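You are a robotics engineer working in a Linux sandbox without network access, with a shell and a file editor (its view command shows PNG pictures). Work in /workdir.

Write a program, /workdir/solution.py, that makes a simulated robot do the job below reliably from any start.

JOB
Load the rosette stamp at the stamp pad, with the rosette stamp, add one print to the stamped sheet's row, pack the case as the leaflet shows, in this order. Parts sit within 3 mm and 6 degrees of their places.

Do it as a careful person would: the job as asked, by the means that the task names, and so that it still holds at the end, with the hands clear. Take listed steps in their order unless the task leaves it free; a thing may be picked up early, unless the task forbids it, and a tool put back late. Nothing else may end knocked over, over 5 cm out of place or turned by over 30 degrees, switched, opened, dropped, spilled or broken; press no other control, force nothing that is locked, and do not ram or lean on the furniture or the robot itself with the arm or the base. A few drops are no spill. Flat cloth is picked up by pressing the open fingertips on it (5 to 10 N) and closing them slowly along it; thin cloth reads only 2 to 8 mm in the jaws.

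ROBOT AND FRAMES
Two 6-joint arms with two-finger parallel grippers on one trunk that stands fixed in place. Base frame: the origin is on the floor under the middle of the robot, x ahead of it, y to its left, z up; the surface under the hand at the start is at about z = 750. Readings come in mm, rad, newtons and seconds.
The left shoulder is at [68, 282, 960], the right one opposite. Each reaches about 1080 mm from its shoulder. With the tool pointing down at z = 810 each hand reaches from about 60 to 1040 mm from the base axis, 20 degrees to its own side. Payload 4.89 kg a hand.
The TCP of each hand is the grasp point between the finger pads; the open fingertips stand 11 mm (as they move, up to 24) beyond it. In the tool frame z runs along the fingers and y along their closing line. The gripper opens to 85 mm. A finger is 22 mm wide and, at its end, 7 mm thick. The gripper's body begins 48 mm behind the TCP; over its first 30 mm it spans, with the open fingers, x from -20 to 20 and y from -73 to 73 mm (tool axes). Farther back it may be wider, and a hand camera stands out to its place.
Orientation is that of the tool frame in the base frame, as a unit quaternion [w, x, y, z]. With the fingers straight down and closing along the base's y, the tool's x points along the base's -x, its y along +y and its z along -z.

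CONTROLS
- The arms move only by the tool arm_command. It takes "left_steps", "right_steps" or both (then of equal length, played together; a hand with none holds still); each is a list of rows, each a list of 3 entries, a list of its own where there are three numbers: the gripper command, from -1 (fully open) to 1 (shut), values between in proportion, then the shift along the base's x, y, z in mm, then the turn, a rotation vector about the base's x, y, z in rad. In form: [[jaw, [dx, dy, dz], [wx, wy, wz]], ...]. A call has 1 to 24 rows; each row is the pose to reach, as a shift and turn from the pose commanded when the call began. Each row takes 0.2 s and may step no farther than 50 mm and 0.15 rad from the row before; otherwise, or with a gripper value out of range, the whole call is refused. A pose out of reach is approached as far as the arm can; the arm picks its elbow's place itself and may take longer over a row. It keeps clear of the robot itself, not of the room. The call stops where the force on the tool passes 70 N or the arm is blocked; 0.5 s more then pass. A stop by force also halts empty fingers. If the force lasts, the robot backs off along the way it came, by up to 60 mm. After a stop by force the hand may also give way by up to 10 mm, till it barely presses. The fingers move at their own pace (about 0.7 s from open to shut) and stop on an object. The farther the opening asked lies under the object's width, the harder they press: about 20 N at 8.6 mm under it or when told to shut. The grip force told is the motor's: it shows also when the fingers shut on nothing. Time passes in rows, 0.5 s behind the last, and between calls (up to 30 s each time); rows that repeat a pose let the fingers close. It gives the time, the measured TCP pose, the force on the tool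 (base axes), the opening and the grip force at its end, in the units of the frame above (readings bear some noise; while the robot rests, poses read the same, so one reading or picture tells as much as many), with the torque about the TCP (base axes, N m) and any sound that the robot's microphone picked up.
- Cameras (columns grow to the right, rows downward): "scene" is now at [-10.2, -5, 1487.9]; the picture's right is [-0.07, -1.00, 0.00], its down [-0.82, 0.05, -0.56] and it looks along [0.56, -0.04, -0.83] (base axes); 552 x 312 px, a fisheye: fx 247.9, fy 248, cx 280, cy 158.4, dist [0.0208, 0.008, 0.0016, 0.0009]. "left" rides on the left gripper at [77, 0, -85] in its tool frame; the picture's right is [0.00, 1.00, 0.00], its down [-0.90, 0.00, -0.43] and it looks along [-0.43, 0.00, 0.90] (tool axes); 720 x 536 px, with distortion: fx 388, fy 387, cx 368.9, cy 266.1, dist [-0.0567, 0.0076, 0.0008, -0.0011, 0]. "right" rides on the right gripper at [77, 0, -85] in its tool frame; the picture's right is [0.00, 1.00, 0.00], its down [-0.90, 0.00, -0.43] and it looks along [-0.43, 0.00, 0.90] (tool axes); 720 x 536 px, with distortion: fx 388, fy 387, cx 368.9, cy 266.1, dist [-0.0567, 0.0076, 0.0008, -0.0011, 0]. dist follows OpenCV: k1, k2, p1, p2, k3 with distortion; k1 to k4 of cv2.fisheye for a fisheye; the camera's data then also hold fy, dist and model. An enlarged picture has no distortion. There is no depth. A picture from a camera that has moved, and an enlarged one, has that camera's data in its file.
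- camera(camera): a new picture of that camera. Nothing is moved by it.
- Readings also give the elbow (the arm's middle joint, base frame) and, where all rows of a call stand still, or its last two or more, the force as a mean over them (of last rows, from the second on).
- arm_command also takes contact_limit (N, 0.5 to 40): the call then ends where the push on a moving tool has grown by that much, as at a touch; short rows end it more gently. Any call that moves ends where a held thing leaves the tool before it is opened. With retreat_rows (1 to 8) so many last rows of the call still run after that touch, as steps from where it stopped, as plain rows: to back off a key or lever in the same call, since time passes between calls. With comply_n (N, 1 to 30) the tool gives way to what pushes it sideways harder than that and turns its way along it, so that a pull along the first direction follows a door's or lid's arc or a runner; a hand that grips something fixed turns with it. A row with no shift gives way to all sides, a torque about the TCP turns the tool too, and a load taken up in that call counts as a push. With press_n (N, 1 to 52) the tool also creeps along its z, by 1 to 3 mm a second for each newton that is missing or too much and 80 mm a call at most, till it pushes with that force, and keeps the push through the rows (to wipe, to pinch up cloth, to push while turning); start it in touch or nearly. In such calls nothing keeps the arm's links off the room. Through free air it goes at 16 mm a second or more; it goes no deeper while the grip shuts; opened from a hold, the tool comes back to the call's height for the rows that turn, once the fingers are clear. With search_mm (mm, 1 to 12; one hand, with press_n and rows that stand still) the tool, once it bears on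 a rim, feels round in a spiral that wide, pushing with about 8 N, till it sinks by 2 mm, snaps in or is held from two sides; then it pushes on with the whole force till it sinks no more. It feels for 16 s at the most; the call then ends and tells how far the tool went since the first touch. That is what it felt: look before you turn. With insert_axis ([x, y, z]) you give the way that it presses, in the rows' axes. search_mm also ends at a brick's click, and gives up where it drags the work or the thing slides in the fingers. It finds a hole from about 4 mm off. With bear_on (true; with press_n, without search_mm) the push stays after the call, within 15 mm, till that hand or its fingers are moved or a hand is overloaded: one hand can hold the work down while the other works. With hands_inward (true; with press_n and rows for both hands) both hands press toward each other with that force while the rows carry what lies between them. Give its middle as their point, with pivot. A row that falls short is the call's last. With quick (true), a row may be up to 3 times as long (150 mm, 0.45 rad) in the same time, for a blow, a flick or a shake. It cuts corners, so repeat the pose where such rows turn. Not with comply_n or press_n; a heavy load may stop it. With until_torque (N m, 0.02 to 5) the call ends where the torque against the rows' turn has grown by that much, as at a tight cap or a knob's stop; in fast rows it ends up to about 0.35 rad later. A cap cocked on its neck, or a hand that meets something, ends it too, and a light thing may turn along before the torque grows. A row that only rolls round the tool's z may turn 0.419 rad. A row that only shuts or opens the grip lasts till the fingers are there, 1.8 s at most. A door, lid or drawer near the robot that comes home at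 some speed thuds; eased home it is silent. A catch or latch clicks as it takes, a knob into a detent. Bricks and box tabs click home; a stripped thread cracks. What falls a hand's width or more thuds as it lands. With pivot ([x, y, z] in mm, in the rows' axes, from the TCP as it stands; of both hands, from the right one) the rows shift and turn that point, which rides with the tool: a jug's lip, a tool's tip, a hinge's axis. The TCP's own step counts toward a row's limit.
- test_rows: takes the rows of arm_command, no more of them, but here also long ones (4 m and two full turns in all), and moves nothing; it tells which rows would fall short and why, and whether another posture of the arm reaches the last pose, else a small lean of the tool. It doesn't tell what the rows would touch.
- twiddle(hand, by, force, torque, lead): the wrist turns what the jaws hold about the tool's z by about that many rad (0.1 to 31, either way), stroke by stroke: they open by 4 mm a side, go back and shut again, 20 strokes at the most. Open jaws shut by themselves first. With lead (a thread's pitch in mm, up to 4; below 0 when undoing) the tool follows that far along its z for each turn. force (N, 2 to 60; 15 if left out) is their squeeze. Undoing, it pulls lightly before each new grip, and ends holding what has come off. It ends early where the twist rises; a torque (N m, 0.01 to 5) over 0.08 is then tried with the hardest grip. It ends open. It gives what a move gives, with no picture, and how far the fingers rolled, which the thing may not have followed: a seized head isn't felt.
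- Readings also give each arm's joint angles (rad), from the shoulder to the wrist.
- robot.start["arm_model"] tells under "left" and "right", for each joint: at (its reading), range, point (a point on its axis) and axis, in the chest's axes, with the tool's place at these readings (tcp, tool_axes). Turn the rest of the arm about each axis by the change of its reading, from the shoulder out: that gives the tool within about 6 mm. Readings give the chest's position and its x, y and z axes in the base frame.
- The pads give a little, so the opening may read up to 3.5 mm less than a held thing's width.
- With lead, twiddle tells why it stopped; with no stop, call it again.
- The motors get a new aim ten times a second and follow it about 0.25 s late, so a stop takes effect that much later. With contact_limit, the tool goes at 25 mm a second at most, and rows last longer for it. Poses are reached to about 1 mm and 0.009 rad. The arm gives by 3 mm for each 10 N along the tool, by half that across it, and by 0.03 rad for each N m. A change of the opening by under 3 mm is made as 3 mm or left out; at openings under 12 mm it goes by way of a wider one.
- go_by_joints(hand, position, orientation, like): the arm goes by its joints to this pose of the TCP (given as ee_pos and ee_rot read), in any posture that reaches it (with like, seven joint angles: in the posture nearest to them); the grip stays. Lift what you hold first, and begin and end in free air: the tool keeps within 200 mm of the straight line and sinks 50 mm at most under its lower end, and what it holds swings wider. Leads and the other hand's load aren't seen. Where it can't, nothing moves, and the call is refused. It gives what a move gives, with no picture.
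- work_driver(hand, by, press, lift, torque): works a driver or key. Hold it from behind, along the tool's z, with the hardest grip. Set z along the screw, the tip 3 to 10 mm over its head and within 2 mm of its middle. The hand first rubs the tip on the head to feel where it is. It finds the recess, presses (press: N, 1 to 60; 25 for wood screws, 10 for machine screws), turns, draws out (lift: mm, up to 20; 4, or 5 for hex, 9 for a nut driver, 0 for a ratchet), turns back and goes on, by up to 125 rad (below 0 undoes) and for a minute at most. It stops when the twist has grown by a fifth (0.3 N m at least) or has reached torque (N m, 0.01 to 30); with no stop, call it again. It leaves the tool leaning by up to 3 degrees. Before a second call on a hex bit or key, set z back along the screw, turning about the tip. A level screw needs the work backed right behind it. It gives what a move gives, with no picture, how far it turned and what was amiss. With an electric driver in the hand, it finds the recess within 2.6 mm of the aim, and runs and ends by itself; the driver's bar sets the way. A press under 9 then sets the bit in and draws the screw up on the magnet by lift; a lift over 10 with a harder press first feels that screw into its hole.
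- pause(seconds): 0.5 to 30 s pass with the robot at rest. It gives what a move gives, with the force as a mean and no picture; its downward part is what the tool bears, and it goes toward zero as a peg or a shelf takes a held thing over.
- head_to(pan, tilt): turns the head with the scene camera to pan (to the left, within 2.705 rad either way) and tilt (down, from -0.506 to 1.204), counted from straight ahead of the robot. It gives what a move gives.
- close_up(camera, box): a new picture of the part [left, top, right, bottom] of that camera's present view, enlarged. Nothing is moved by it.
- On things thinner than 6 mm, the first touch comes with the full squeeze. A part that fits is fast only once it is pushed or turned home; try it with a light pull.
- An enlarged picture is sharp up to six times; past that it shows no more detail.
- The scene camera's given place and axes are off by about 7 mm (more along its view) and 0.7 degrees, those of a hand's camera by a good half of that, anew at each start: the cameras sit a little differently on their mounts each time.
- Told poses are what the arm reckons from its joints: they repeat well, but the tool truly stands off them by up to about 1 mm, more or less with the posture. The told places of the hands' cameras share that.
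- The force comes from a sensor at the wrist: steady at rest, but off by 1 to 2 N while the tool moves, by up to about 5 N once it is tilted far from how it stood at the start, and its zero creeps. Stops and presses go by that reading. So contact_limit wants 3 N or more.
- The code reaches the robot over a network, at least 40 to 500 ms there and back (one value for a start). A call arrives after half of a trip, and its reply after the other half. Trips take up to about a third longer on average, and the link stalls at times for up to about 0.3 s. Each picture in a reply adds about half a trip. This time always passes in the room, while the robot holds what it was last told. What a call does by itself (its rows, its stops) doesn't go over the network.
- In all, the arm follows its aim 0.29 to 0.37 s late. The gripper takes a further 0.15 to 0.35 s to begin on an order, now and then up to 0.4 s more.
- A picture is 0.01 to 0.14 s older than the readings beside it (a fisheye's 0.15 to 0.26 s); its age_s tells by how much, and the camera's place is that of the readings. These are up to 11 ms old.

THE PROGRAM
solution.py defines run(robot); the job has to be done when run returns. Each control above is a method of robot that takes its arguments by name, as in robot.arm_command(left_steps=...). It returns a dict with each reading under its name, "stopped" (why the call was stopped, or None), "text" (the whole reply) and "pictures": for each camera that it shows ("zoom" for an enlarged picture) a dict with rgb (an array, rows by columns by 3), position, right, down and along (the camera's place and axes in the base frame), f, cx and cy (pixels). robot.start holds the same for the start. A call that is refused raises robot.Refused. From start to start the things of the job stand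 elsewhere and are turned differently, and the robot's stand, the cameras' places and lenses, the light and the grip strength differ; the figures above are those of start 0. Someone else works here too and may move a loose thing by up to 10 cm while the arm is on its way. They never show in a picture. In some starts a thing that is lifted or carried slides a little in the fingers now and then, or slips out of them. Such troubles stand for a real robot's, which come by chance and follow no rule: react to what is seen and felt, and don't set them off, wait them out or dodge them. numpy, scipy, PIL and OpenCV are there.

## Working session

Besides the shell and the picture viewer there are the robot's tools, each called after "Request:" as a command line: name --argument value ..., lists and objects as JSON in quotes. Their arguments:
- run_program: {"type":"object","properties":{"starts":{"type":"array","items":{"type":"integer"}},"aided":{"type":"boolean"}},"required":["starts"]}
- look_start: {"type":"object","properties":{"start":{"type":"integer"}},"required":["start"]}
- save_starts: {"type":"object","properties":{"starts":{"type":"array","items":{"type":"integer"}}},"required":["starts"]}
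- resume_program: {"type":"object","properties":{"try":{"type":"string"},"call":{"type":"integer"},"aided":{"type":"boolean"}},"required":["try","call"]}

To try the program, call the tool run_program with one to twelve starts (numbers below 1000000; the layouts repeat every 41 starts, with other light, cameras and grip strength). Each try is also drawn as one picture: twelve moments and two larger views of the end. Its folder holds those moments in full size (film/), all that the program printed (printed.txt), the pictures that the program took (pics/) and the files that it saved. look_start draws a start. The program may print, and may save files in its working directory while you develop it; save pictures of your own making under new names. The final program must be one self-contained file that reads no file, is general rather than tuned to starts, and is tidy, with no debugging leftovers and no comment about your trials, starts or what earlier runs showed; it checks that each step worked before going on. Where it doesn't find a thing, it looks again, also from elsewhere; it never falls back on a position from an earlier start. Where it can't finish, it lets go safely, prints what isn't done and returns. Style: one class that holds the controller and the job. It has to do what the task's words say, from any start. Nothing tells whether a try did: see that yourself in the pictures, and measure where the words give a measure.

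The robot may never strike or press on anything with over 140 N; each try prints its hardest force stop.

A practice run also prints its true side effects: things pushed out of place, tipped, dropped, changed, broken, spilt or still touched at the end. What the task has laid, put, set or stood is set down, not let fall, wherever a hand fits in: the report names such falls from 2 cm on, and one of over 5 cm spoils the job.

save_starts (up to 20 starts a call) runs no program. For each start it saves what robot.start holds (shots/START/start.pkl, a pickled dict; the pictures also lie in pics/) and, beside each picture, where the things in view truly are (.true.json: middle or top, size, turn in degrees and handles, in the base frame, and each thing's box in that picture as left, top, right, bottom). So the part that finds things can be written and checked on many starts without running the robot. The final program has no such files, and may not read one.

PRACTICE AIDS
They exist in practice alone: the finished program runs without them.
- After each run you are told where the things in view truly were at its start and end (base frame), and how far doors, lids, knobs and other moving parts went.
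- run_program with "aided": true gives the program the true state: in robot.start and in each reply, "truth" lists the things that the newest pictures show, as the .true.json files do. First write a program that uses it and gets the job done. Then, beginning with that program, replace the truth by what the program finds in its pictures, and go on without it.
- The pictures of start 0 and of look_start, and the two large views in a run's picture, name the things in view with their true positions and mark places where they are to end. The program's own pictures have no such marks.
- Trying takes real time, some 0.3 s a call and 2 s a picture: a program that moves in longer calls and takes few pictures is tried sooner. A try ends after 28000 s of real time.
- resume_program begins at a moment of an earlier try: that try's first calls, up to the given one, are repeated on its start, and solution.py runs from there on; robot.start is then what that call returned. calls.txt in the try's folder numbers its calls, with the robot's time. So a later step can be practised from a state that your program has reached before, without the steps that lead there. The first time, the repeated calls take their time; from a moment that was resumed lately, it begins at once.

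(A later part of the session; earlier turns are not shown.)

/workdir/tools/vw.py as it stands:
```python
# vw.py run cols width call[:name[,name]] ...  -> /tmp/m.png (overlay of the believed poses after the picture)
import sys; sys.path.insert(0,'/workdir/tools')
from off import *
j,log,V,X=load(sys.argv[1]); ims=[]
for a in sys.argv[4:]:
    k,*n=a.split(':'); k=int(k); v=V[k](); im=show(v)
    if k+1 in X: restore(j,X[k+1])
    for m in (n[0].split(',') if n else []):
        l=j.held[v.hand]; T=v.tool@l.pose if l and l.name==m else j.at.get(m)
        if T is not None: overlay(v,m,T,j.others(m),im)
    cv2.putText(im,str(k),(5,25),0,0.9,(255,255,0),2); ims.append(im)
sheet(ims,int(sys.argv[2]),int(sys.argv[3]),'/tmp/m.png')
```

Request:
run_program --starts '[8,1,37,21,22,24,31,40]' --aided true

```text
start 8: the program ran to its end; ended at 595 s after 304 calls; force stops 0; side effects: none; picture: runs/020_start8/film.png
truly, at the start (base frame, mm): rosette stamp middle [931.0, 107.0, 763.0], turned -140.0 degrees; stamped sheet middle [822.0, -41.0, 750.0], its own corners [[674.0, 65.0, 750.0], [673.0, -145.0, 750.0], [970.0, -146.0, 750.0], [971.0, 64.0, 750.0]], 100% lying open; stamp case middle [640.0, -300.0, 756.0], turned -103.0 degrees; stamp pad lid middle [874.0, 264.0, 758.0], turned -49.0 degrees; star stamp middle [800.0, 131.0, 763.0], turned 100.0 degrees; heart stamp middle [927.0, -208.0, 767.0], turned -61.0 degrees; sun stamp middle [924.0, -255.0, 767.0], turned -97.0 degrees; moon stamp middle [927.0, -296.0, 767.0], turned -68.0 degrees; flower stamp middle [884.0, -210.0, 767.0], turned -61.0 degrees; arrow stamp middle [881.0, -297.0, 767.0], turned -78.0 degrees; clear hood middle [785.0, -279.0, 778.0], turned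 -92.0 degrees; invoice middle [755.0, -525.0, 750.0], its own corners [[646.0, -457.0, 750.0], [654.0, -605.0, 750.0], [864.0, -594.0, 750.0], [856.0, -446.0, 750.0]], 100% lying open; drop stamp middle [884.0, -340.0, 767.0], turned -112.0 degrees; leaf stamp middle [879.0, -258.0, 767.0], turned -64.0 degrees; phrase stamp middle [780.0, -685.0, 794.0], turned -95.0 degrees; picture stamp tray middle [905.0, -275.0, 756.0], turned -90.0 degrees
truly, at the end (base frame, mm): rosette stamp middle [659.0, -310.0, 769.0], turned -103.0 degrees; stamp pad middle [654.0, -234.0, 763.0], turned -103.0 degrees; stamped sheet middle [822.0, -41.0, 750.0], its own corners [[674.0, 65.0, 750.0], [673.0, -145.0, 750.0], [970.0, -146.0, 750.0], [971.0, 64.0, 750.0]], 100% lying open; stamp case middle [640.0, -300.0, 756.0], turned -103.0 degrees; stamp pad lid middle [653.0, -234.0, 764.0], turned -103.0 degrees; star stamp middle [651.0, -342.0, 769.0], turned 113.0 degrees; heart stamp middle [644.0, -374.0, 769.0], turned -102.0 degrees; sun stamp middle [637.0, -407.0, 769.0], turned -43.0 degrees; moon stamp middle [620.0, -302.0, 769.0], turned -102.0 degrees; flower stamp middle [612.0, -333.0, 769.0], turned -175.0 degrees; arrow stamp middle [604.0, -366.0, 769.0], turned -102.0 degrees; clear hood middle [640.0, -300.0, 784.0], turned -103.0 degrees
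truly, parts that move: red ink pad lid turns from 0 (shut) to 125 (open) degrees: -0 at the start, -0 to -0 on the way, -0 at the end; phrase stamp wheel turns from 0 (shut) to 270 (open) degrees: 0 at the start, 0 to 0 on the way, 0 at the end; pre-inked stamp top slides from 0 (shut) to 8 (open) mm: -0 at the start, -0 to -0 on the way, -0 at the end
Trying again: the star has been moved.
The print is made and the case is packed.
real 1040 cpu 64 pictures 105 138

start 1: the program ran to its end; ended at 615 s after 305 calls; force stops 0; side effects: none; picture: runs/020_start1/film.png
truly, at the start (base frame, mm): rosette stamp middle [835.0, 108.0, 763.0], turned -130.0 degrees; stamp pad middle [925.0, 215.0, 757.0], turned -89.0 degrees; stamped sheet middle [772.0, -41.0, 750.0], its own corners [[624.0, 65.0, 750.0], [623.0, -145.0, 750.0], [920.0, -146.0, 750.0], [921.0, 64.0, 750.0]], 100% lying open; stamp case middle [552.0, -278.0, 756.0], turned -93.0 degrees; stamp pad lid middle [923.0, 215.0, 758.0], turned -89.0 degrees; star stamp middle [752.0, 164.0, 763.0], turned 61.0 degrees; heart stamp middle [876.0, -233.0, 767.0], turned -64.0 degrees; sun stamp middle [871.0, -279.0, 767.0], turned -100.0 degrees; moon stamp middle [873.0, -321.0, 767.0], turned -70.0 degrees; flower stamp middle [834.0, -233.0, 767.0], turned -63.0 degrees; arrow stamp middle [827.0, -319.0, 767.0], turned -80.0 degrees; clear hood middle [736.0, -277.0, 778.0], turned -89.0 degrees; drop stamp middle [828.0, -363.0, 767.0], turned -114.0 degrees; leaf stamp middle [827.0, -281.0, 767.0], turned -67.0 degrees; picture stamp tray middle [852.0, -299.0, 756.0], turned -92.0 degrees; tick stamp middle [871.0, -367.0, 767.0], turned -94.0 degrees
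truly, at the end (base frame, mm): rosette stamp middle [572.0, -284.0, 769.0], turned -94.0 degrees; stamp pad middle [556.0, -210.0, 763.0], turned -94.0 degrees; stamped sheet middle [772.0, -41.0, 750.0], its own corners [[624.0, 65.0, 750.0], [623.0, -145.0, 750.0], [920.0, -146.0, 750.0], [921.0, 64.0, 750.0]], 100% lying open; stamp case middle [552.0, -278.0, 756.0], turned -93.0 degrees; stamp pad lid middle [554.0, -210.0, 764.0], turned -94.0 degrees; star stamp middle [570.0, -318.0, 769.0], turned -21.0 degrees; heart stamp middle [567.0, -351.0, 769.0], turned -94.0 degrees; sun stamp middle [566.0, -383.0, 769.0], turned -153.0 degrees; moon stamp middle [532.0, -283.0, 769.0], turned -93.0 degrees; flower stamp middle [529.0, -315.0, 769.0], turned -165.0 degrees; arrow stamp middle [527.0, -348.0, 769.0], turned -94.0 degrees; clear hood middle [553.0, -278.0, 784.0], turned -93.0 degrees; rocker blotter middle [630.0, -715.0, 778.0], turned -84.0 degrees
truly, parts that move: red ink pad lid turns from 0 (shut) to 125 (open) degrees: -0 at the start, -0 to -0 on the way, -0 at the end; phrase stamp wheel turns from 0 (shut) to 270 (open) degrees: 0 at the start, 0 to 0 on the way, 0 at the end; blue ink pad lid turns from 0 (shut) to 125 (open) degrees: -0 at the start, -0 to -0 on the way, -0 at the end
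Trying again: the fingers did not close on the lid.
The print is made and the case is packed.
real 1084 cpu 64 pictures 106 140

start 37: the program ran to its end; ended at 694 s after 284 calls; force stops 0; side effects: none; picture: runs/020_start37/film.png
truly, at the start (base frame, mm): rosette stamp middle [754.0, 264.0, 763.0], turned 87.0 degrees; stamp pad middle [758.0, 379.0, 757.0], turned -72.0 degrees; stamped sheet middle [672.0, 110.0, 750.0], its own corners [[524.0, 215.0, 750.0], [523.0, 5.0, 750.0], [820.0, 4.0, 750.0], [821.0, 214.0, 750.0]], 100% lying open; stamp case middle [447.0, -151.0, 756.0], turned 128.0 degrees; stamp pad lid middle [757.0, 378.0, 758.0], turned -72.0 degrees; star stamp middle [630.0, 311.0, 763.0], turned 26.0 degrees; heart stamp middle [771.0, -84.0, 767.0], turned -57.0 degrees; sun stamp middle [772.0, -131.0, 767.0], turned -93.0 degrees; moon stamp middle [778.0, -172.0, 767.0], turned -64.0 degrees; flower stamp middle [729.0, -89.0, 767.0], turned -57.0 degrees; arrow stamp middle [732.0, -176.0, 767.0], turned -74.0 degrees; clear hood middle [627.0, -148.0, 778.0], turned -90.0 degrees; leaf stamp middle [728.0, -137.0, 767.0], turned -60.0 degrees; drop stamp middle [738.0, -219.0, 767.0], turned -108.0 degrees; picture stamp tray middle [755.0, -153.0, 756.0], turned -86.0 degrees; invoice middle [605.0, -375.0, 750.0], its own corners [[496.0, -307.0, 750.0], [504.0, -454.0, 750.0], [714.0, -443.0, 750.0], [706.0, -296.0, 750.0]], 100% lying open
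truly, at the end (base frame, mm): rosette stamp middle [805.0, 123.0, 764.0], turned 150.0 degrees; stamp pad middle [490.0, -205.0, 763.0], turned 127.0 degrees; stamped sheet middle [673.0, 108.0, 750.0], its own corners [[527.0, 217.0, 750.0], [522.0, 7.0, 750.0], [819.0, -1.0, 750.0], [824.0, 209.0, 750.0]], 100% lying open; stamp case middle [447.0, -151.0, 756.0], turned 128.0 degrees; stamp pad lid middle [439.0, 139.0, 756.0], turned 163.0 degrees; heart stamp middle [771.0, -84.0, 767.0], turned -57.0 degrees; sun stamp middle [772.0, -131.0, 767.0], turned -93.0 degrees; moon stamp middle [778.0, -172.0, 767.0], turned -64.0 degrees; arrow stamp middle [732.0, -176.0, 767.0], turned -74.0 degrees; clear hood middle [627.0, -148.0, 778.0], turned -90.0 degrees; seal press lever middle [570.0, -812.0, 832.0], turned to -0.0 degrees (shut 0.0, open 31.0); rocker blotter middle [530.0, -565.0, 778.0], turned -84.0 degrees; seal press die middle [570.0, -757.0, 770.0], slid to -0.0 (shut 0.0, open 4.0); seal press middle [570.0, -805.0, 778.0], turned 180.0 degrees; phrase stamp middle [630.0, -535.0, 794.0], turned -95.0 degrees; felt pen cap middle [619.0, -721.0, 758.0], turned -10.0 degrees
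truly, parts that move: red ink pad lid turns from 0 (shut) to 125 (open) degrees: -0 at the start, -0 to -0 on the way, -0 at the end; pre-inked stamp top slides from 0 (shut) to 8 (open) mm: -0 at the start, -0 to -0 on the way, -0 at the end; blue ink pad lid turns from 0 (shut) to 125 (open) degrees: -0 at the start, -0 to -0 on the way, -0 at the end; seal press lever turns from 0 (shut) to 31 (open) degrees: -0 at the start, -0 to -0 on the way, -0 at the end; seal press die slides from 0 (shut) to 4 (open) mm: -0 at the start, -0 to -0 on the way, -0 at the end; phrase stamp wheel turns from 0 (shut) to 270 (open) degrees: 0 at the start, 0 to 0 on the way, 0 at the end
Trying again: the lid slipped out of the fingers.
Trying again: the rosette slipped out of the fingers.
Trying again: the case does not stay where it was seen.
Trying again: the case does not stay where it was seen.
Trying again: the case does not stay where it was seen.
Trying again: the case does not stay where it was seen.
Stopped: the case does not stay where it was seen.
Not done: pack the lid; pack the rosette; pack the star; find the stamps in the tray; pack the heart; pack the sun; pack the moon; pack the flower; pack the arrow; check the case's contents; pack the hood.
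real 1405 cpu 38 pictures 109 167

start 21: the program ran to its end; ended at 491 s after 230 calls; force stops 0; side effects: lilac stamp is still touched; picture: runs/020_start21/film.png
truly, at the start (base frame, mm): rosette stamp middle [850.0, 273.0, 763.0], turned -140.0 degrees; stamp pad middle [961.0, 317.0, 757.0], turned -41.0 degrees; stamped sheet middle [822.0, 59.0, 750.0], its own corners [[674.0, 165.0, 750.0], [673.0, -45.0, 750.0], [970.0, -46.0, 750.0], [971.0, 164.0, 750.0]], 100% lying open; stamp case middle [599.0, -191.0, 756.0], turned -105.0 degrees; stamp pad lid middle [960.0, 316.0, 758.0], turned -41.0 degrees; star stamp middle [689.0, 237.0, 763.0], turned 156.0 degrees; heart stamp middle [916.0, -123.0, 767.0], turned -60.0 degrees; sun stamp middle [915.0, -170.0, 767.0], turned -96.0 degrees; moon stamp middle [919.0, -211.0, 767.0], turned -66.0 degrees; flower stamp middle [874.0, -126.0, 767.0], turned -59.0 degrees; arrow stamp middle [873.0, -213.0, 767.0], turned -76.0 degrees; clear hood middle [771.0, -201.0, 778.0], turned -86.0 degrees; leaf stamp middle [870.0, -174.0, 767.0], turned -63.0 degrees; drop stamp middle [877.0, -256.0, 767.0], turned -110.0 degrees; picture stamp tray middle [896.0, -191.0, 756.0], turned -88.0 degrees; invoice middle [755.0, -425.0, 750.0], its own corners [[646.0, -357.0, 750.0], [654.0, -505.0, 750.0], [864.0, -494.0, 750.0], [856.0, -346.0, 750.0]], 100% lying open
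truly, at the end (base frame, mm): rosette stamp middle [824.0, 309.0, 804.0], turned -120.0 degrees; stamp pad middle [592.0, -125.0, 763.0], turned -96.0 degrees; stamped sheet middle [822.0, 59.0, 750.0], its own corners [[674.0, 165.0, 750.0], [673.0, -45.0, 750.0], [970.0, -47.0, 750.0], [971.0, 163.0, 750.0]], 100% lying open; stamp case middle [582.0, -191.0, 756.0], turned -98.0 degrees; stamp pad lid middle [645.0, -133.0, 782.0], turned -98.0 degrees; star stamp middle [689.0, 237.0, 763.0], turned 156.0 degrees; heart stamp middle [916.0, -123.0, 767.0], turned -60.0 degrees; sun stamp middle [915.0, -170.0, 767.0], turned -96.0 degrees; moon stamp middle [919.0, -211.0, 767.0], turned -66.0 degrees; flower stamp middle [874.0, -126.0, 767.0], turned -59.0 degrees; arrow stamp middle [873.0, -213.0, 767.0], turned -76.0 degrees; clear hood middle [771.0, -201.0, 778.0], turned -86.0 degrees; steel chase middle [1139.0, 481.0, 757.0], turned -92.0 degrees; leaf stamp middle [870.0, -174.0, 767.0], turned -63.0 degrees; picture stamp tray middle [896.0, -191.0, 756.0], turned -88.0 degrees; leaflet middle [1113.0, 20.0, 883.0], turned -85.0 degrees
truly, parts that move: red ink pad lid turns from 0 (shut) to 125 (open) degrees: -0 at the start, -0 to -0 on the way, -0 at the end
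Trying again: the rosette slipped out of the fingers.
Trying again: the case does not stay where it was seen.
Trying again: the lid slipped out of the fingers.
Trying again: the fingers did not close on the lid.
Trying again: the fingers did not close on the lid.
Traceback (most recent call last):
  File "solution.py", line 1136, in take
    self.find(self.nearer_hand(name), name)
    ~~~~~~~~~^^^^^^^^^^^^^^^^^^^^^^^^^^^^^^
  File "solution.py", line 886, in find
    for (_, guess), turn in zip(chain(known, self.search(hand, name)), cycle((0.0, -0.5, 0.5))):
                            ~~~^^^^^^^^^^^^^^^^^^^^^^^^^^^^^^^^^^^^^^^^^^^^^^^^^^^^^^^^^^^^^^^^
  File "solution.py", line 1403, in search
    if k>=MAXGUESS: raise Abort('search')
                    ^^^^^^^^^^^^^^^^^^^^^
<run_path>.Abort: search
real 927 cpu 43 pictures 86 112

start 22: the program ran to its end; ended at 585 s after 308 calls; force stops 0; side effects: none; picture: runs/020_start22/film.png
truly, at the start (base frame, mm): rosette stamp middle [960.0, 215.0, 763.0], turned -49.0 degrees; stamp pad middle [823.0, 352.0, 757.0], turned -63.0 degrees; stamped sheet middle [822.0, 59.0, 750.0], its own corners [[674.0, 165.0, 750.0], [673.0, -45.0, 750.0], [970.0, -46.0, 750.0], [971.0, 164.0, 750.0]], 100% lying open; stamp case middle [638.0, -201.0, 756.0], turned -98.0 degrees; stamp pad lid middle [822.0, 351.0, 758.0], turned -63.0 degrees; star stamp middle [753.0, 238.0, 763.0], turned -166.0 degrees; heart stamp middle [924.0, -81.0, 767.0], turned -61.0 degrees; sun stamp middle [921.0, -127.0, 767.0], turned -97.0 degrees; moon stamp middle [925.0, -169.0, 767.0], turned -67.0 degrees; flower stamp middle [881.0, -83.0, 767.0], turned -60.0 degrees; arrow stamp middle [879.0, -170.0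, 767.0], turned -77.0 degrees; clear hood middle [785.0, -212.0, 778.0], turned -93.0 degrees; invoice middle [755.0, -425.0, 750.0], its own corners [[646.0, -357.0, 750.0], [654.0, -505.0, 750.0], [864.0, -494.0, 750.0], [856.0, -346.0, 750.0]], 100% lying open; drop stamp middle [882.0, -213.0, 767.0], turned -111.0 degrees; leaf stamp middle [877.0, -131.0, 767.0], turned -64.0 degrees; tick stamp middle [926.0, -214.0, 767.0], turned -91.0 degrees
truly, at the end (base frame, mm): rosette stamp middle [657.0, -209.0, 769.0], turned -98.0 degrees; stamp pad middle [648.0, -134.0, 763.0], turned -98.0 degrees; stamped sheet middle [822.0, 59.0, 750.0], its own corners [[674.0, 165.0, 750.0], [673.0, -45.0, 750.0], [970.0, -46.0, 750.0], [971.0, 164.0, 750.0]], 100% lying open; stamp case middle [638.0, -201.0, 756.0], turned -98.0 degrees; stamp pad lid middle [647.0, -134.0, 764.0], turned -98.0 degrees; star stamp middle [652.0, -242.0, 769.0], turned 117.0 degrees; heart stamp middle [649.0, -275.0, 769.0], turned -98.0 degrees; sun stamp middle [644.0, -307.0, 769.0], turned -98.0 degrees; moon stamp middle [618.0, -203.0, 769.0], turned -96.0 degrees; flower stamp middle [614.0, -236.0, 769.0], turned -26.0 degrees; arrow stamp middle [608.0, -268.0, 769.0], turned -98.0 degrees; clear hood middle [639.0, -200.0, 784.0], turned -98.0 degrees
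truly, parts that move: red ink pad lid turns from 0 (shut) to 125 (open) degrees: -0 at the start, -0 to -0 on the way, -0 at the end; phrase stamp wheel turns from 0 (shut) to 270 (open) degrees: 0 at the start, 0 to 0 on the way, 0 at the end; pre-inked stamp top slides from 0 (shut) to 8 (open) mm: -0 at the start, -0 to -0 on the way, -0 at the end; blue ink pad lid turns from 0 (shut) to 125 (open) degrees: -0 at the start, -0 to -0 on the way, -0 at the end
Trying again: the pad has been moved.
The print is made and the case is packed.
real 1006 cpu 66 pictures 106 136

start 24: the program ran to its end; ended at 610 s after 313 calls; force stops 0; side effects: none; picture: runs/020_start24/film.png
truly, at the start (base frame, mm): rosette stamp middle [957.0, 142.0, 763.0], turned -134.0 degrees; stamp pad middle [879.0, 303.0, 757.0], turned -58.0 degrees; stamped sheet middle [822.0, 9.0, 750.0], its own corners [[674.0, 115.0, 750.0], [673.0, -95.0, 750.0], [970.0, -96.0, 750.0], [971.0, 114.0, 750.0]], 100% lying open; stamp case middle [632.0, -240.0, 756.0], turned -90.0 degrees; stamp pad lid middle [878.0, 303.0, 758.0], turned -58.0 degrees; star stamp middle [799.0, 162.0, 763.0], turned -26.0 degrees; heart stamp middle [927.0, -158.0, 767.0], turned -61.0 degrees; sun stamp middle [924.0, -205.0, 767.0], turned -97.0 degrees; moon stamp middle [927.0, -246.0, 767.0], turned -68.0 degrees; flower stamp middle [884.0, -160.0, 767.0], turned -61.0 degrees; arrow stamp middle [881.0, -247.0, 767.0], turned -78.0 degrees; clear hood middle [789.0, -237.0, 778.0], turned -89.0 degrees; leaf stamp middle [879.0, -208.0, 767.0], turned -64.0 degrees; drop stamp middle [884.0, -290.0, 767.0], turned -112.0 degrees; picture stamp tray middle [905.0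, -225.0, 756.0], turned -90.0 degrees; invoice middle [755.0, -475.0, 750.0], its own corners [[646.0, -407.0, 750.0], [654.0, -555.0, 750.0], [864.0, -544.0, 750.0], [856.0, -396.0, 750.0]], 100% lying open
truly, at the end (base frame, mm): rosette stamp middle [652.0, -246.0, 769.0], turned -90.0 degrees; stamp pad middle [630.0, -171.0, 763.0], turned -90.0 degrees; stamped sheet middle [829.0, 20.0, 750.0], its own corners [[670.0, 108.0, 750.0], [693.0, -101.0, 750.0], [988.0, -68.0, 750.0], [965.0, 141.0, 750.0]], 100% lying open; stamp case middle [631.0, -240.0, 756.0], turned -89.0 degrees; stamp pad lid middle [629.0, -172.0, 764.0], turned -90.0 degrees; star stamp middle [652.0, -279.0, 769.0], turned -89.0 degrees; heart stamp middle [652.0, -311.0, 769.0], turned -90.0 degrees; sun stamp middle [652.0, -345.0, 769.0], turned -150.0 degrees; moon stamp middle [612.0, -246.0, 769.0], turned -90.0 degrees; flower stamp middle [611.0, -279.0, 769.0], turned -162.0 degrees; arrow stamp middle [612.0, -312.0, 769.0], turned -91.0 degrees; clear hood middle [631.0, -241.0, 784.0], turned -89.0 degrees; rocker blotter middle [680.0, -665.0, 778.0], turned -84.0 degrees
truly, parts that move: red ink pad lid turns from 0 (shut) to 125 (open) degrees: -0 at the start, -0 to -0 on the way, -0 at the end; phrase stamp wheel turns from 0 (shut) to 270 (open) degrees: 0 at the start, 0 to 0 on the way, 0 at the end; pre-inked stamp top slides from 0 (shut) to 8 (open) mm: -0 at the start, -0 to -0 on the way, -0 at the end
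Trying again: the stamp does not stand in the row.
The print is made and the case is packed.
real 1053 cpu 68 pictures 109 137

start 31: the program ran to its end; ended at 609 s after 301 calls; force stops 0; side effects: none; picture: runs/020_start31/film.png
truly, at the start (base frame, mm): rosette stamp middle [676.0, 139.0, 763.0], turned -101.0 degrees; stamp pad middle [762.0, 176.0, 757.0], turned -82.0 degrees; stamped sheet middle [672.0, -90.0, 750.0], its own corners [[524.0, 15.0, 750.0], [523.0, -195.0, 750.0], [820.0, -196.0, 750.0], [821.0, 14.0, 750.0]], 100% lying open; stamp case middle [445.0, -333.0, 756.0], turned 49.0 degrees; stamp pad lid middle [761.0, 176.0, 758.0], turned -82.0 degrees; star stamp middle [618.0, 114.0, 763.0], turned -71.0 degrees; heart stamp middle [768.0, -294.0, 767.0], turned -57.0 degrees; sun stamp middle [768.0, -341.0, 767.0], turned -93.0 degrees; moon stamp middle [775.0, -382.0, 767.0], turned -63.0 degrees; flower stamp middle [725.0, -299.0, 767.0], turned -57.0 degrees; arrow stamp middle [729.0, -386.0, 767.0], turned -73.0 degrees; clear hood middle [627.0, -348.0, 778.0], turned -90.0 degrees; leaf stamp middle [724.0, -347.0, 767.0], turned -60.0 degrees; invoice middle [605.0, -575.0, 750.0], its own corners [[496.0, -507.0, 750.0], [504.0, -654.0, 750.0], [714.0, -643.0, 750.0], [706.0, -496.0, 750.0]], 100% lying open; drop stamp middle [735.0, -429.0, 767.0], turned -108.0 degrees; picture stamp tray middle [751.0, -363.0, 756.0], turned -86.0 degrees
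truly, at the end (base frame, mm): rosette stamp middle [434.0, -316.0, 769.0], turned -131.0 degrees; stamp pad middle [401.0, -385.0, 763.0], turned 49.0 degrees; stamped sheet middle [672.0, -90.0, 750.0], its own corners [[524.0, 15.0, 750.0], [523.0, -195.0, 750.0], [820.0, -196.0, 750.0], [821.0, 14.0, 750.0]], 100% lying open; stamp case middle [445.0, -333.0, 756.0], turned 49.0 degrees; stamp pad lid middle [402.0, -386.0, 764.0], turned 49.0 degrees; star stamp middle [454.0, -291.0, 769.0], turned -167.0 degrees; heart stamp middle [477.0, -266.0, 769.0], turned 49.0 degrees; sun stamp middle [498.0, -241.0, 769.0], turned -71.0 degrees; moon stamp middle [465.0, -342.0, 769.0], turned 51.0 degrees; flower stamp middle [486.0, -317.0, 769.0], turned -23.0 degrees; arrow stamp middle [508.0, -292.0, 769.0], turned 49.0 degrees; clear hood middle [446.0, -333.0, 784.0], turned -130.0 degrees; rocker blotter middle [530.0, -765.0, 778.0], turned -84.0 degrees; phrase stamp middle [630.0, -735.0, 794.0], turned -95.0 degrees; invoice middle [605.0, -575.0, 750.0], its own corners [[496.0, -507.0, 750.0], [504.0, -654.0, 750.0], [714.0, -643.0, 750.0], [706.0, -496.0, 750.0]], 100% lying open; phrase stamp wheel middle [630.0, -739.0, 762.0], turned to 0.0 degrees (shut 0.0, open 270.0)
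truly, parts that move: red ink pad lid turns from 0 (shut) to 125 (open) degrees: -0 at the start, -0 to -0 on the way, -0 at the end; phrase stamp wheel turns from 0 (shut) to 270 (open) degrees: 0 at the start, 0 to 0 on the way, 0 at the end; pre-inked stamp top slides from 0 (shut) to 8 (open) mm: -0 at the start, -0 to -0 on the way, -0 at the end
Trying again: the rosette slipped out of the fingers.
The print is made and the case is packed.
real 1122 cpu 65 pictures 104 147

start 40: the program ran to its end; ended at 630 s after 313 calls; force stops 0; side effects: none; picture: runs/020_start40/film.png
truly, at the start (base frame, mm): rosette stamp middle [900.0, 259.0, 763.0], turned -154.0 degrees; stamp pad middle [885.0, 377.0, 757.0], turned -75.0 degrees; stamped sheet middle [772.0, 109.0, 750.0], its own corners [[624.0, 215.0, 750.0], [623.0, 5.0, 750.0], [920.0, 4.0, 750.0], [921.0, 214.0, 750.0]], 100% lying open; stamp case middle [546.0, -118.0, 756.0], turned 78.0 degrees; stamp pad lid middle [884.0, 376.0, 758.0], turned -75.0 degrees; star stamp middle [784.0, 288.0, 763.0], turned -167.0 degrees; heart stamp middle [879.0, -62.0, 767.0], turned -69.0 degrees; sun stamp middle [870.0, -108.0, 767.0], turned -105.0 degrees; moon stamp middle [868.0, -150.0, 767.0], turned -75.0 degrees; flower stamp middle [836.0, -59.0, 767.0], turned -68.0 degrees; arrow stamp middle [822.0, -144.0, 767.0], turned -85.0 degrees; clear hood middle [695.0, -148.0, 778.0], turned -90.0 degrees; invoice middle [705.0, -375.0, 750.0], its own corners [[596.0, -307.0, 750.0], [604.0, -455.0, 750.0], [814.0, -444.0, 750.0], [806.0, -296.0, 750.0]], 100% lying open; drop stamp middle [819.0, -188.0, 767.0], turned -119.0 degrees; tick stamp middle [862.0,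 -195.0, 767.0], turned -99.0 degrees; leaf stamp middle [825.0, -106.0, 767.0], turned -72.0 degrees
truly, at the end (base frame, mm): rosette stamp middle [529.0, -108.0, 769.0], turned 78.0 degrees; stamp pad middle [533.0, -184.0, 763.0], turned 77.0 degrees; stamped sheet middle [772.0, 109.0, 750.0], its own corners [[624.0, 215.0, 750.0], [623.0, 5.0, 750.0], [920.0, 4.0, 750.0], [921.0, 214.0, 750.0]], 100% lying open; stamp case middle [546.0, -118.0, 756.0], turned 78.0 degrees; stamp pad lid middle [534.0, -184.0, 764.0], turned 78.0 degrees; star stamp middle [535.0, -76.0, 769.0], turned 78.0 degrees; heart stamp middle [542.0, -43.0, 769.0], turned 77.0 degrees; sun stamp middle [550.0, -11.0, 769.0], turned -73.0 degrees; flower stamp middle [574.0, -85.0, 769.0], turned -67.0 degrees; arrow stamp middle [581.0, -52.0, 769.0], turned 77.0 degrees; clear hood middle [547.0, -117.0, 784.0], turned -102.0 degrees; rocker blotter middle [630.0, -565.0, 778.0], turned -84.0 degrees; seal press lever middle [670.0, -813.0, 832.0], turned to -0.0 degrees (shut 0.0, open 31.0)
truly, parts that move: red ink pad lid turns from 0 (shut) to 125 (open) degrees: -0 at the start, -0 to -0 on the way, -0 at the end; phrase stamp wheel turns from 0 (shut) to 270 (open) degrees: 0 at the start, 0 to 0 on the way, 0 at the end; pre-inked stamp top slides from 0 (shut) to 8 (open) mm: -0 at the start, -0 to -0 on the way, -0 at the end; blue ink pad lid turns from 0 (shut) to 125 (open) degrees: -0 at the start, -0 to -0 on the way, -0 at the end; seal press lever turns from 0 (shut) to 31 (open) degrees: -0 at the start, -0 to -0 on the way, -0 at the end
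Trying again: the stamp does not stand in the row.
The print is made and the case is packed.
real 1115 cpu 67 pictures 107 145
```

```bash
cd /workdir; for s in 24 40; do echo == $s; grep -B7 -A0 "SETBACK the stamp does not" runs/020_start$s/trace.txt | cut -c1-140; done; echo == 37; grep -n -A22 "SETBACK the rosette slipped" runs/020_start37/trace.txt | cut -c1-130 | head -34;  grep -B2 "slipped" runs/020_start{21,31,37}/trace.txt | grep STOP | cut -c1-100
```

```text
== 24
#81 t169  feel False [0.4  0.57 0.39] [-1.2  0.6  4.3]
#84 t175 pressed [0.5, 4.3, 11.0, 10.9, -0.4]
#86 t179  still sheet True [822.3 9.7 750.4 | -90.3 t0.0] 1.00 
#87 t179  hold rosette [0.03 0.33 0.01] [-0.01  0.15 -0.01] 0.94 12.7 true [955.0, 24.0] 792.0 -120.0 t1
#89 t185  feel False [-0.11  0.42  1.02] [-0.5  0.3  0. ]
#92 t188  still sheet True [822.3 9.7 750.5 | -90.3 t0.0] 1.00 
#93 t188  still rosette True [954.8 24.5 751.0 | 59.7 t0.0] 0.98 true [955.0, 24.0] 750.0 -120.0 t0
#93 SETBACK the stamp does not stand in the row
== 40
#81 t172  feel False [ 0.29 -0.12 -0.29] [-0.4  0.4  2.9]
#84 t178 pressed [-0.4, 2.9, 10.0, 9.8, -1.5]
#86 t182  still sheet True [771.9 109.3 750.6 | -90.3 t0.0] 1.00 
#87 t182  hold rosette [ 0.13  0.16 -0.09] [-0.33  0.13 -1.  ] 0.96 13.2 true [905.0, 124.0] 792.0 120.0 t0
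#89 t187  feel False [-0.22  0.2   1.27] [-1.   0.4 -0.2]
#92 t191  still sheet True [772.1 108.9 750.8 | -90.2 t0.0] 1.00 
#93 t191  still rosette True [905.0 123.4 750.4 | -60.3 t0.0] 0.99 true [905.0, 124.0] 750.0 119.0 t0
#93 SETBACK the stamp does not stand in the row
== 37
38:#102 SETBACK the rosette slipped out of the fingers
39->> Trying again: the rosette slipped out of the fingers.
40-#104 t237 exam rosette False guess [553.0 215.5 750.0 | 128.2 t0.0] 0.97 true [477.0, 244.0] 762.0 131.0 t0
41-#108 t244 exam rosette False guess [625.0 308.5 750.0 | 0.0 t0.0] 0.98 true [477.0, 244.0] 762.0 131.0 t0
42-#110 t249 exam rosette True [476.3 243.5 762.8 | -49.0 t0.0] 1.00 true [477.0, 244.0] 762.0 131.0 t0
43-#110 t249 grip rosette ('left', [15.0, 0.0, 0.0], [-0.0, -0.0, 35.0])
44-#112 t254  still rosette True [476.6 243.5 762.1 | -49.0 t0.0] 1.00 true [477.0, 244.0] 762.0 131.0 t0
45-#117 t265  still pad True [449.7 251.8 750.9 | 162.0 t0.0] 0.99 true [450.0, 252.0] 750.0 162.0 t0
46-#118 t265  hold rosette [0.66 1.12 0.13] [-0.35  0.84 -1.01] 1.00 13.2 true [450.0, 254.0] 792.0 162.0 t1
47-#120 t271  feel False [-0.46  0.08 -0.47] [0.1 0.  3.5]
48-#123 t277 pressed [-0.5, 3.5, 11.1, 11.0, -0.8]
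49-#125 t282  still sheet True [672.6 109.5 750.9 | -90.2 t0.1] 1.00 
50-#126 t282  hold rosette [-0.21  0.11 -0.08] [ 0.08  0.22 -0.  ] 0.94 13.2 true [806.0, 124.0] 791.0 149.0 t0
51-#128 t288  feel False [-0.63 -0.23  1.2 ] [-0.2  0.4  0.5]
52-#131 t292  still sheet True [672.2 109.6 750.7 | -90.2 t0.0] 1.00 
53-#132 t292  still rosette True [805.1 124.0 751.3 | -31.0 t0.0] 1.00 true [805.0, 124.0] 750.0 148.0 t0
54-#139 t307 pressed [0.2, -0.4, 3.8, 7.9, 9.5, 9.6, -0.6]
55-#141 t309 exam rosette True [805.4 123.5 751.0 | -31.0 t0.0] 1.00 true [805.0, 124.0] 750.0 148.0 t0
56-#141 t309 grip rosette ('left', [15.0, 0.0, 0.0], [-0.0, -0.0, 35.0])
57-#143 t312  still rosette True [805.5 123.7 751.4 | -31.0 t0.0] 1.00 true [805.0, 124.0] 750.0 148.0 t0
58-#148 t323  still sheet True [672.6 109.6 750.6 | -90.2 t0.0] 1.00 
59-#149 t323 prints ([-39.17 133.33] [-64.67 133.83] [-15.17 132.83])
60-#153 t335 exam pad True [450.0 251.7 750.2 | 161.6 t0.0] 0.87 true [450.0, 252.0] 750.0 162.0 t0
runs/020_start21/trace.txt-   #111 STOP stopped in row 8 (left hand): the held thing left the tool; 
runs/020_start21/trace.txt-   #182 STOP stopped in row 19 (right hand): the held thing left the tool
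runs/020_start31/trace.txt-   #145 STOP stopped in row 16 (left hand): the held thing left the tool;
runs/020_start37/trace.txt-   #51 STOP stopped in row 12 (left hand): the held thing left the tool; 
runs/020_start37/trace.txt-   #102 STOP stopped in row 6 (left hand): the held thing left the tool; 
```

```bash
cd /workdir; sed -n '/SETBACK the rosette slipped/,$p' runs/020_start21/trace.txt | cut -c1-135 | grep -v "^>>" | head -60
```

```text
#111 SETBACK the rosette slipped out of the fingers
#113 t229 exam rosette True [953.6 72.6 750.6 | 24.8 t0.0] 0.99 true [954.0, 73.0] 750.0 -155.0 t0
#113 t229 grip rosette ('left', [-45.0, -14.0, 0.0], [-4.0, 4.0, 37.0])
#115 t232  still rosette True [953.7 72.6 751.1 | 24.8 t0.0] 1.00 true [954.0, 73.0] 750.0 -155.0 t0
#120 t242  still sheet True [821.8 59.6 750.2 | -90.4 t0.0] 1.00 
#121 t242 prints ([-39.17 133.33] [-64.67 133.83] [-15.67 132.83])
#124 t250 exam pad True [511.8 9.3 749.9 | -36.5 t0.0] 1.00 true [512.0, 10.0] 750.0 -36.0 t0
#124 t250 grip pad ('right', [180.0, -0.0, 0.0], [0.0, -0.0, 23.0])
#126 t256  still pad True [512.5 9.3 750.5 | -36.5 t0.0] 1.00 true [512.0, 10.0] 750.0 -36.0 t0
#131 t268  still case True [598.8 -190.8 749.6 | -105.3 t0.0] 1.00 true [599.0, -191.0] 750.0 -105.0 t0
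#132 t268  hold pad [-0.05 -0.38  0.17] [-0.03 -0.43 -0.02] 0.83 60.5 true [616.0, -123.0] 791.0 -105.0 t0
#134 t274  feel True [ 0.07 -0.19  1.78] [-0.7 -0.5  0.7]
#138 t282 exam pad True [616.5 -124.4 755.8 | -105.3 t0.0] 0.88 true [617.0, -124.0] 756.0 -105.0 t0
#138 t282  still case True [598.5 -190.6 749.6 | -105.2 t0.0] 1.00 true [599.0, -191.0] 750.0 -105.0 t0
#138 t282 PLACED pad True [-0.63 -0.04  0.67] -0.06 0.01
#140 t286 exam lid True [587.9 90.5 750.3 | -36.5 t0.0] 1.00 true [588.0, 91.0] 750.0 -36.0 t0
#140 t286 grip lid ('right', [180.0, -0.0, 0.0], [-52.0, 0.0, 25.0])
#142 t292  still lid True [588.8 90.1 750.7 | -36.5 t0.0] 1.00 true [588.0, 91.0] 750.0 -36.0 t0
#147 t304  still case False [598.5 -190.6 749.6 | -105.2 t0.0] 0.00 true [599.0, -191.0] 750.0 -105.0 t0
#149 t309 exam case True [598.6 -190.7 749.7 | -105.3 t0.0] 0.90 true [599.0, -191.0] 750.0 -105.0 t0
#151 t314  still case False [598.6 -190.7 749.7 | -105.3 t0.0] 0.00 true [599.0, -191.0] 750.0 -105.0 t0
#153 t319 exam case True [598.7 -190.8 749.8 | -105.3 t0.0] 0.91 true [599.0, -191.0] 750.0 -105.0 t0
#155 t324  still case False [598.7 -190.8 749.8 | -105.3 t0.0] 0.00 true [599.0, -191.0] 750.0 -105.0 t0
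#157 t329 exam case True [598.8 -190.8 749.8 | -105.2 t0.0] 0.92 true [599.0, -191.0] 750.0 -105.0 t0
#159 t334  still case False [598.8 -190.8 749.8 | -105.2 t0.0] 0.00 true [599.0, -191.0] 750.0 -105.0 t0
#161 t339 exam case True [598.8 -190.8 749.7 | -105.3 t0.0] 0.92 true [599.0, -191.0] 750.0 -105.0 t0
#163 t344  still case False [598.8 -190.8 749.7 | -105.3 t0.0] 0.00 true [599.0, -191.0] 750.0 -105.0 t0
#165 t349 exam case True [599.0 -190.8 749.7 | -105.3 t0.0] 0.92 true [599.0, -191.0] 750.0 -105.0 t0
#165 SETBACK the case does not stay where it was seen
#167 t354  still case False [599.0 -190.8 749.7 | -105.3 t0.0] 0.00 true [599.0, -191.0] 750.0 -105.0 t0
#169 t359 exam case True [598.8 -190.9 749.7 | -105.3 t0.0] 0.91 true [599.0, -191.0] 750.0 -105.0 t0
#171 t364  still case False [598.8 -190.9 749.7 | -105.3 t0.0] 0.00 true [599.0, -191.0] 750.0 -105.0 t0
#173 t369 exam case True [598.5 -190.6 749.8 | -105.3 t0.0] 0.91 true [599.0, -191.0] 750.0 -105.0 t0
#175 t374  still case False [598.5 -190.6 749.8 | -105.3 t0.0] 0.00 true [599.0, -191.0] 750.0 -105.0 t0
#177 t379 exam case True [598.7 -190.7 749.6 | -105.2 t0.0] 0.90 true [599.0, -191.0] 750.0 -105.0 t0
#179 t384  still case False [598.7 -190.7 749.6 | -105.2 t0.0] 0.00 true [599.0, -191.0] 750.0 -105.0 t0
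#181 t389 exam case True [598.8 -190.5 749.7 | -105.2 t0.0] 0.91 true [599.0, -191.0] 750.0 -105.0 t0
   #182 STOP stopped in row 19 (right hand): the held thing left the tool; the commanded pose is now the measured one
#182 SETBACK the lid slipped out of the fingers
#184 t399 exam lid True [621.4 -126.4 761.9 | 76.0 t2.9] 0.94 true [627.0, -128.0] 760.0 -104.0 t3
#184 t399 grip lid ('right', [0.0, -0.0, 0.0], [52.0, 0.0, 25.0])
#186 t404  still lid True [621.3 -126.4 762.2 | 76.0 t2.9] 0.94 true [627.0, -128.0] 760.0 -104.0 t3
   #188 STOP stopped in row 1 (right hand): the held thing left the tool; the commanded pose is now the measured one
#190 SETBACK the fingers did not close on the lid
#192 t417 exam lid False guess [621.3 -126.4 762.2 | 76.0 t2.9] 0.45 true [643.0, -132.0] 763.0 -110.0 t0
#196 t426 exam lid True [636.5 -130.0 763.4 | 69.6 t0.0] 1.00 true [643.0, -132.0] 763.0 -110.0 t0
#196 t426 grip lid ('right', [0.0, -0.0, 0.0], [52.0, 0.0, 25.0])
#198 t432  still lid True [636.9 -130.6 763.4 | 69.7 t0.0] 0.93 true [643.0, -132.0] 763.0 -110.0 t0
   #200 STOP stopped in row 1 (right hand): the held thing left the tool; the commanded pose is now the measured one
#202 SETBACK the fingers did not close on the lid
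#204 t445 exam lid False guess [636.9 -130.6 763.4 | 69.7 t0.0] 0.62 true [645.0, -133.0] 750.0 -98.0 t90
#208 t452 exam lid False guess [702.9 -1.6 750.0 | -90.0 t0.0] 0.58 true [645.0, -133.0] 750.0 -98.0 t90
#210 t459 exam lid False guess [777.9 -100.6 750.0 | -175.0 t0.0] 0.31 true [645.0, -133.0] 750.0 -98.0 t90
#214 t468 exam lid False guess [932.0 118.0 750.0 | 90.0 t0.0] 0.61 true [645.0, -133.0] 750.0 -98.0 t90
#216 t472 exam lid False guess [827.0 133.0 750.0 | 180.0 t0.0] 0.24 true [645.0, -133.0] 750.0 -98.0 t90
#220 t477 exam lid False guess [737.0 663.0 750.0 | -5.0 t0.0] 0.30 true [645.0, -133.0] 750.0 -98.0 t90
#222 t479 exam lid False guess [998.0 672.0 750.0 | 65.0 t0.0] 0.25 true [645.0, -133.0] 750.0 -98.0 t90
#226 t485 exam lid False guess [801.0 136.0 750.0 | 175.0 t0.0] 0.25 true [645.0, -133.0] 750.0 -98.0 t90
#228 t487 exam lid False guess [651.0 406.0 750.0 | 130.0 t0.0] 0.11 true [645.0, -133.0] 750.0 -98.0 t90
```

```bash
cd /workdir; sed -n '/SETBACK the stamp does not/,/prints/p' runs/020_start24/trace.txt | cut -c1-135 | grep -v "^>>"; python3 tools/vw.py 020_start21 3 480 147:case,lid 184:lid 186:lid 192:lid 196:lid 204:lid
```

```text
#93 SETBACK the stamp does not stand in the row
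#95 t191 exam rosette True [954.9 24.5 751.3 | 59.7 t0.0] 1.00 true [955.0, 24.0] 750.0 -120.0 t0
#95 t191 grip rosette ('left', [-75.0, -29.0, 0.0], [-3.0, 11.0, 38.0])
#97 t194  still rosette True [954.5 24.4 750.7 | 59.7 t0.0] 0.99 true [955.0, 24.0] 750.0 -120.0 t0
#102 t206  still pad True [599.1 152.8 750.3 | -20.8 t0.0] 0.97 true [599.0, 153.0] 750.0 -21.0 t0
#103 t206  hold rosette [-0.36 -0.19 -0.14] [ 1.43 -0.05 -0.77] 0.84 12.7 true [600.0, 152.0] 791.0 -111.0 t2
#105 t211  feel False [ 0.07 -0.58  0.67] [-1.3 -0.1  4.6]
#108 t216 pressed [0.4, 4.6, 10.9, 11.0, -0.5]
#110 t220  still sheet False [822.3 9.7 750.5 | -90.3 t0.0] 0.00 
#112 t224 exam sheet False guess [822.3 9.7 750.5 | -90.3 t0.0] 0.15 
#116 t231 exam sheet True [829.0 20.6 750.7 | -83.7 t0.0] 1.00 
#118 t234  still sheet True [829.5 20.2 750.6 | -83.7 t0.0] 1.00 
#119 t234  hold rosette [-0.27  0.28  0.73] [-0.02 -0.34  0.02] 1.00 12.7 true [960.0, 51.0] 791.0 -114.0 t0
#121 t240  feel False [ 0.09 -0.18  1.42] [-0.6  0.5  0.1]
#124 t244  still sheet True [829.5 20.1 750.4 | -83.7 t0.0] 1.00 
#125 t244  still rosette True [960.1 50.2 751.1 | 66.4 t0.0] 1.00 true [960.0, 50.0] 750.0 -114.0 t0
#133 t258 pressed [0.1, 3.4, 6.1, 8.9, 10.3, 10.9, -0.8]
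#135 t260 exam rosette True [959.8 50.2 751.1 | 66.4 t0.0] 0.99 true [960.0, 50.0] 750.0 -114.0 t0
#135 t260 grip rosette ('left', [-75.0, -29.0, 0.0], [-3.0, 11.0, 38.0])
#137 t262  still rosette True [959.9 50.5 751.1 | 66.4 t0.0] 0.99 true [960.0, 50.0] 750.0 -114.0 t0
#142 t272  still sheet True [829.2 20.2 750.4 | -83.7 t0.0] 1.00 
#143 t272 prints ([-39.17 133.33] [-64.67 133.83] [-15.67 133.83])
```

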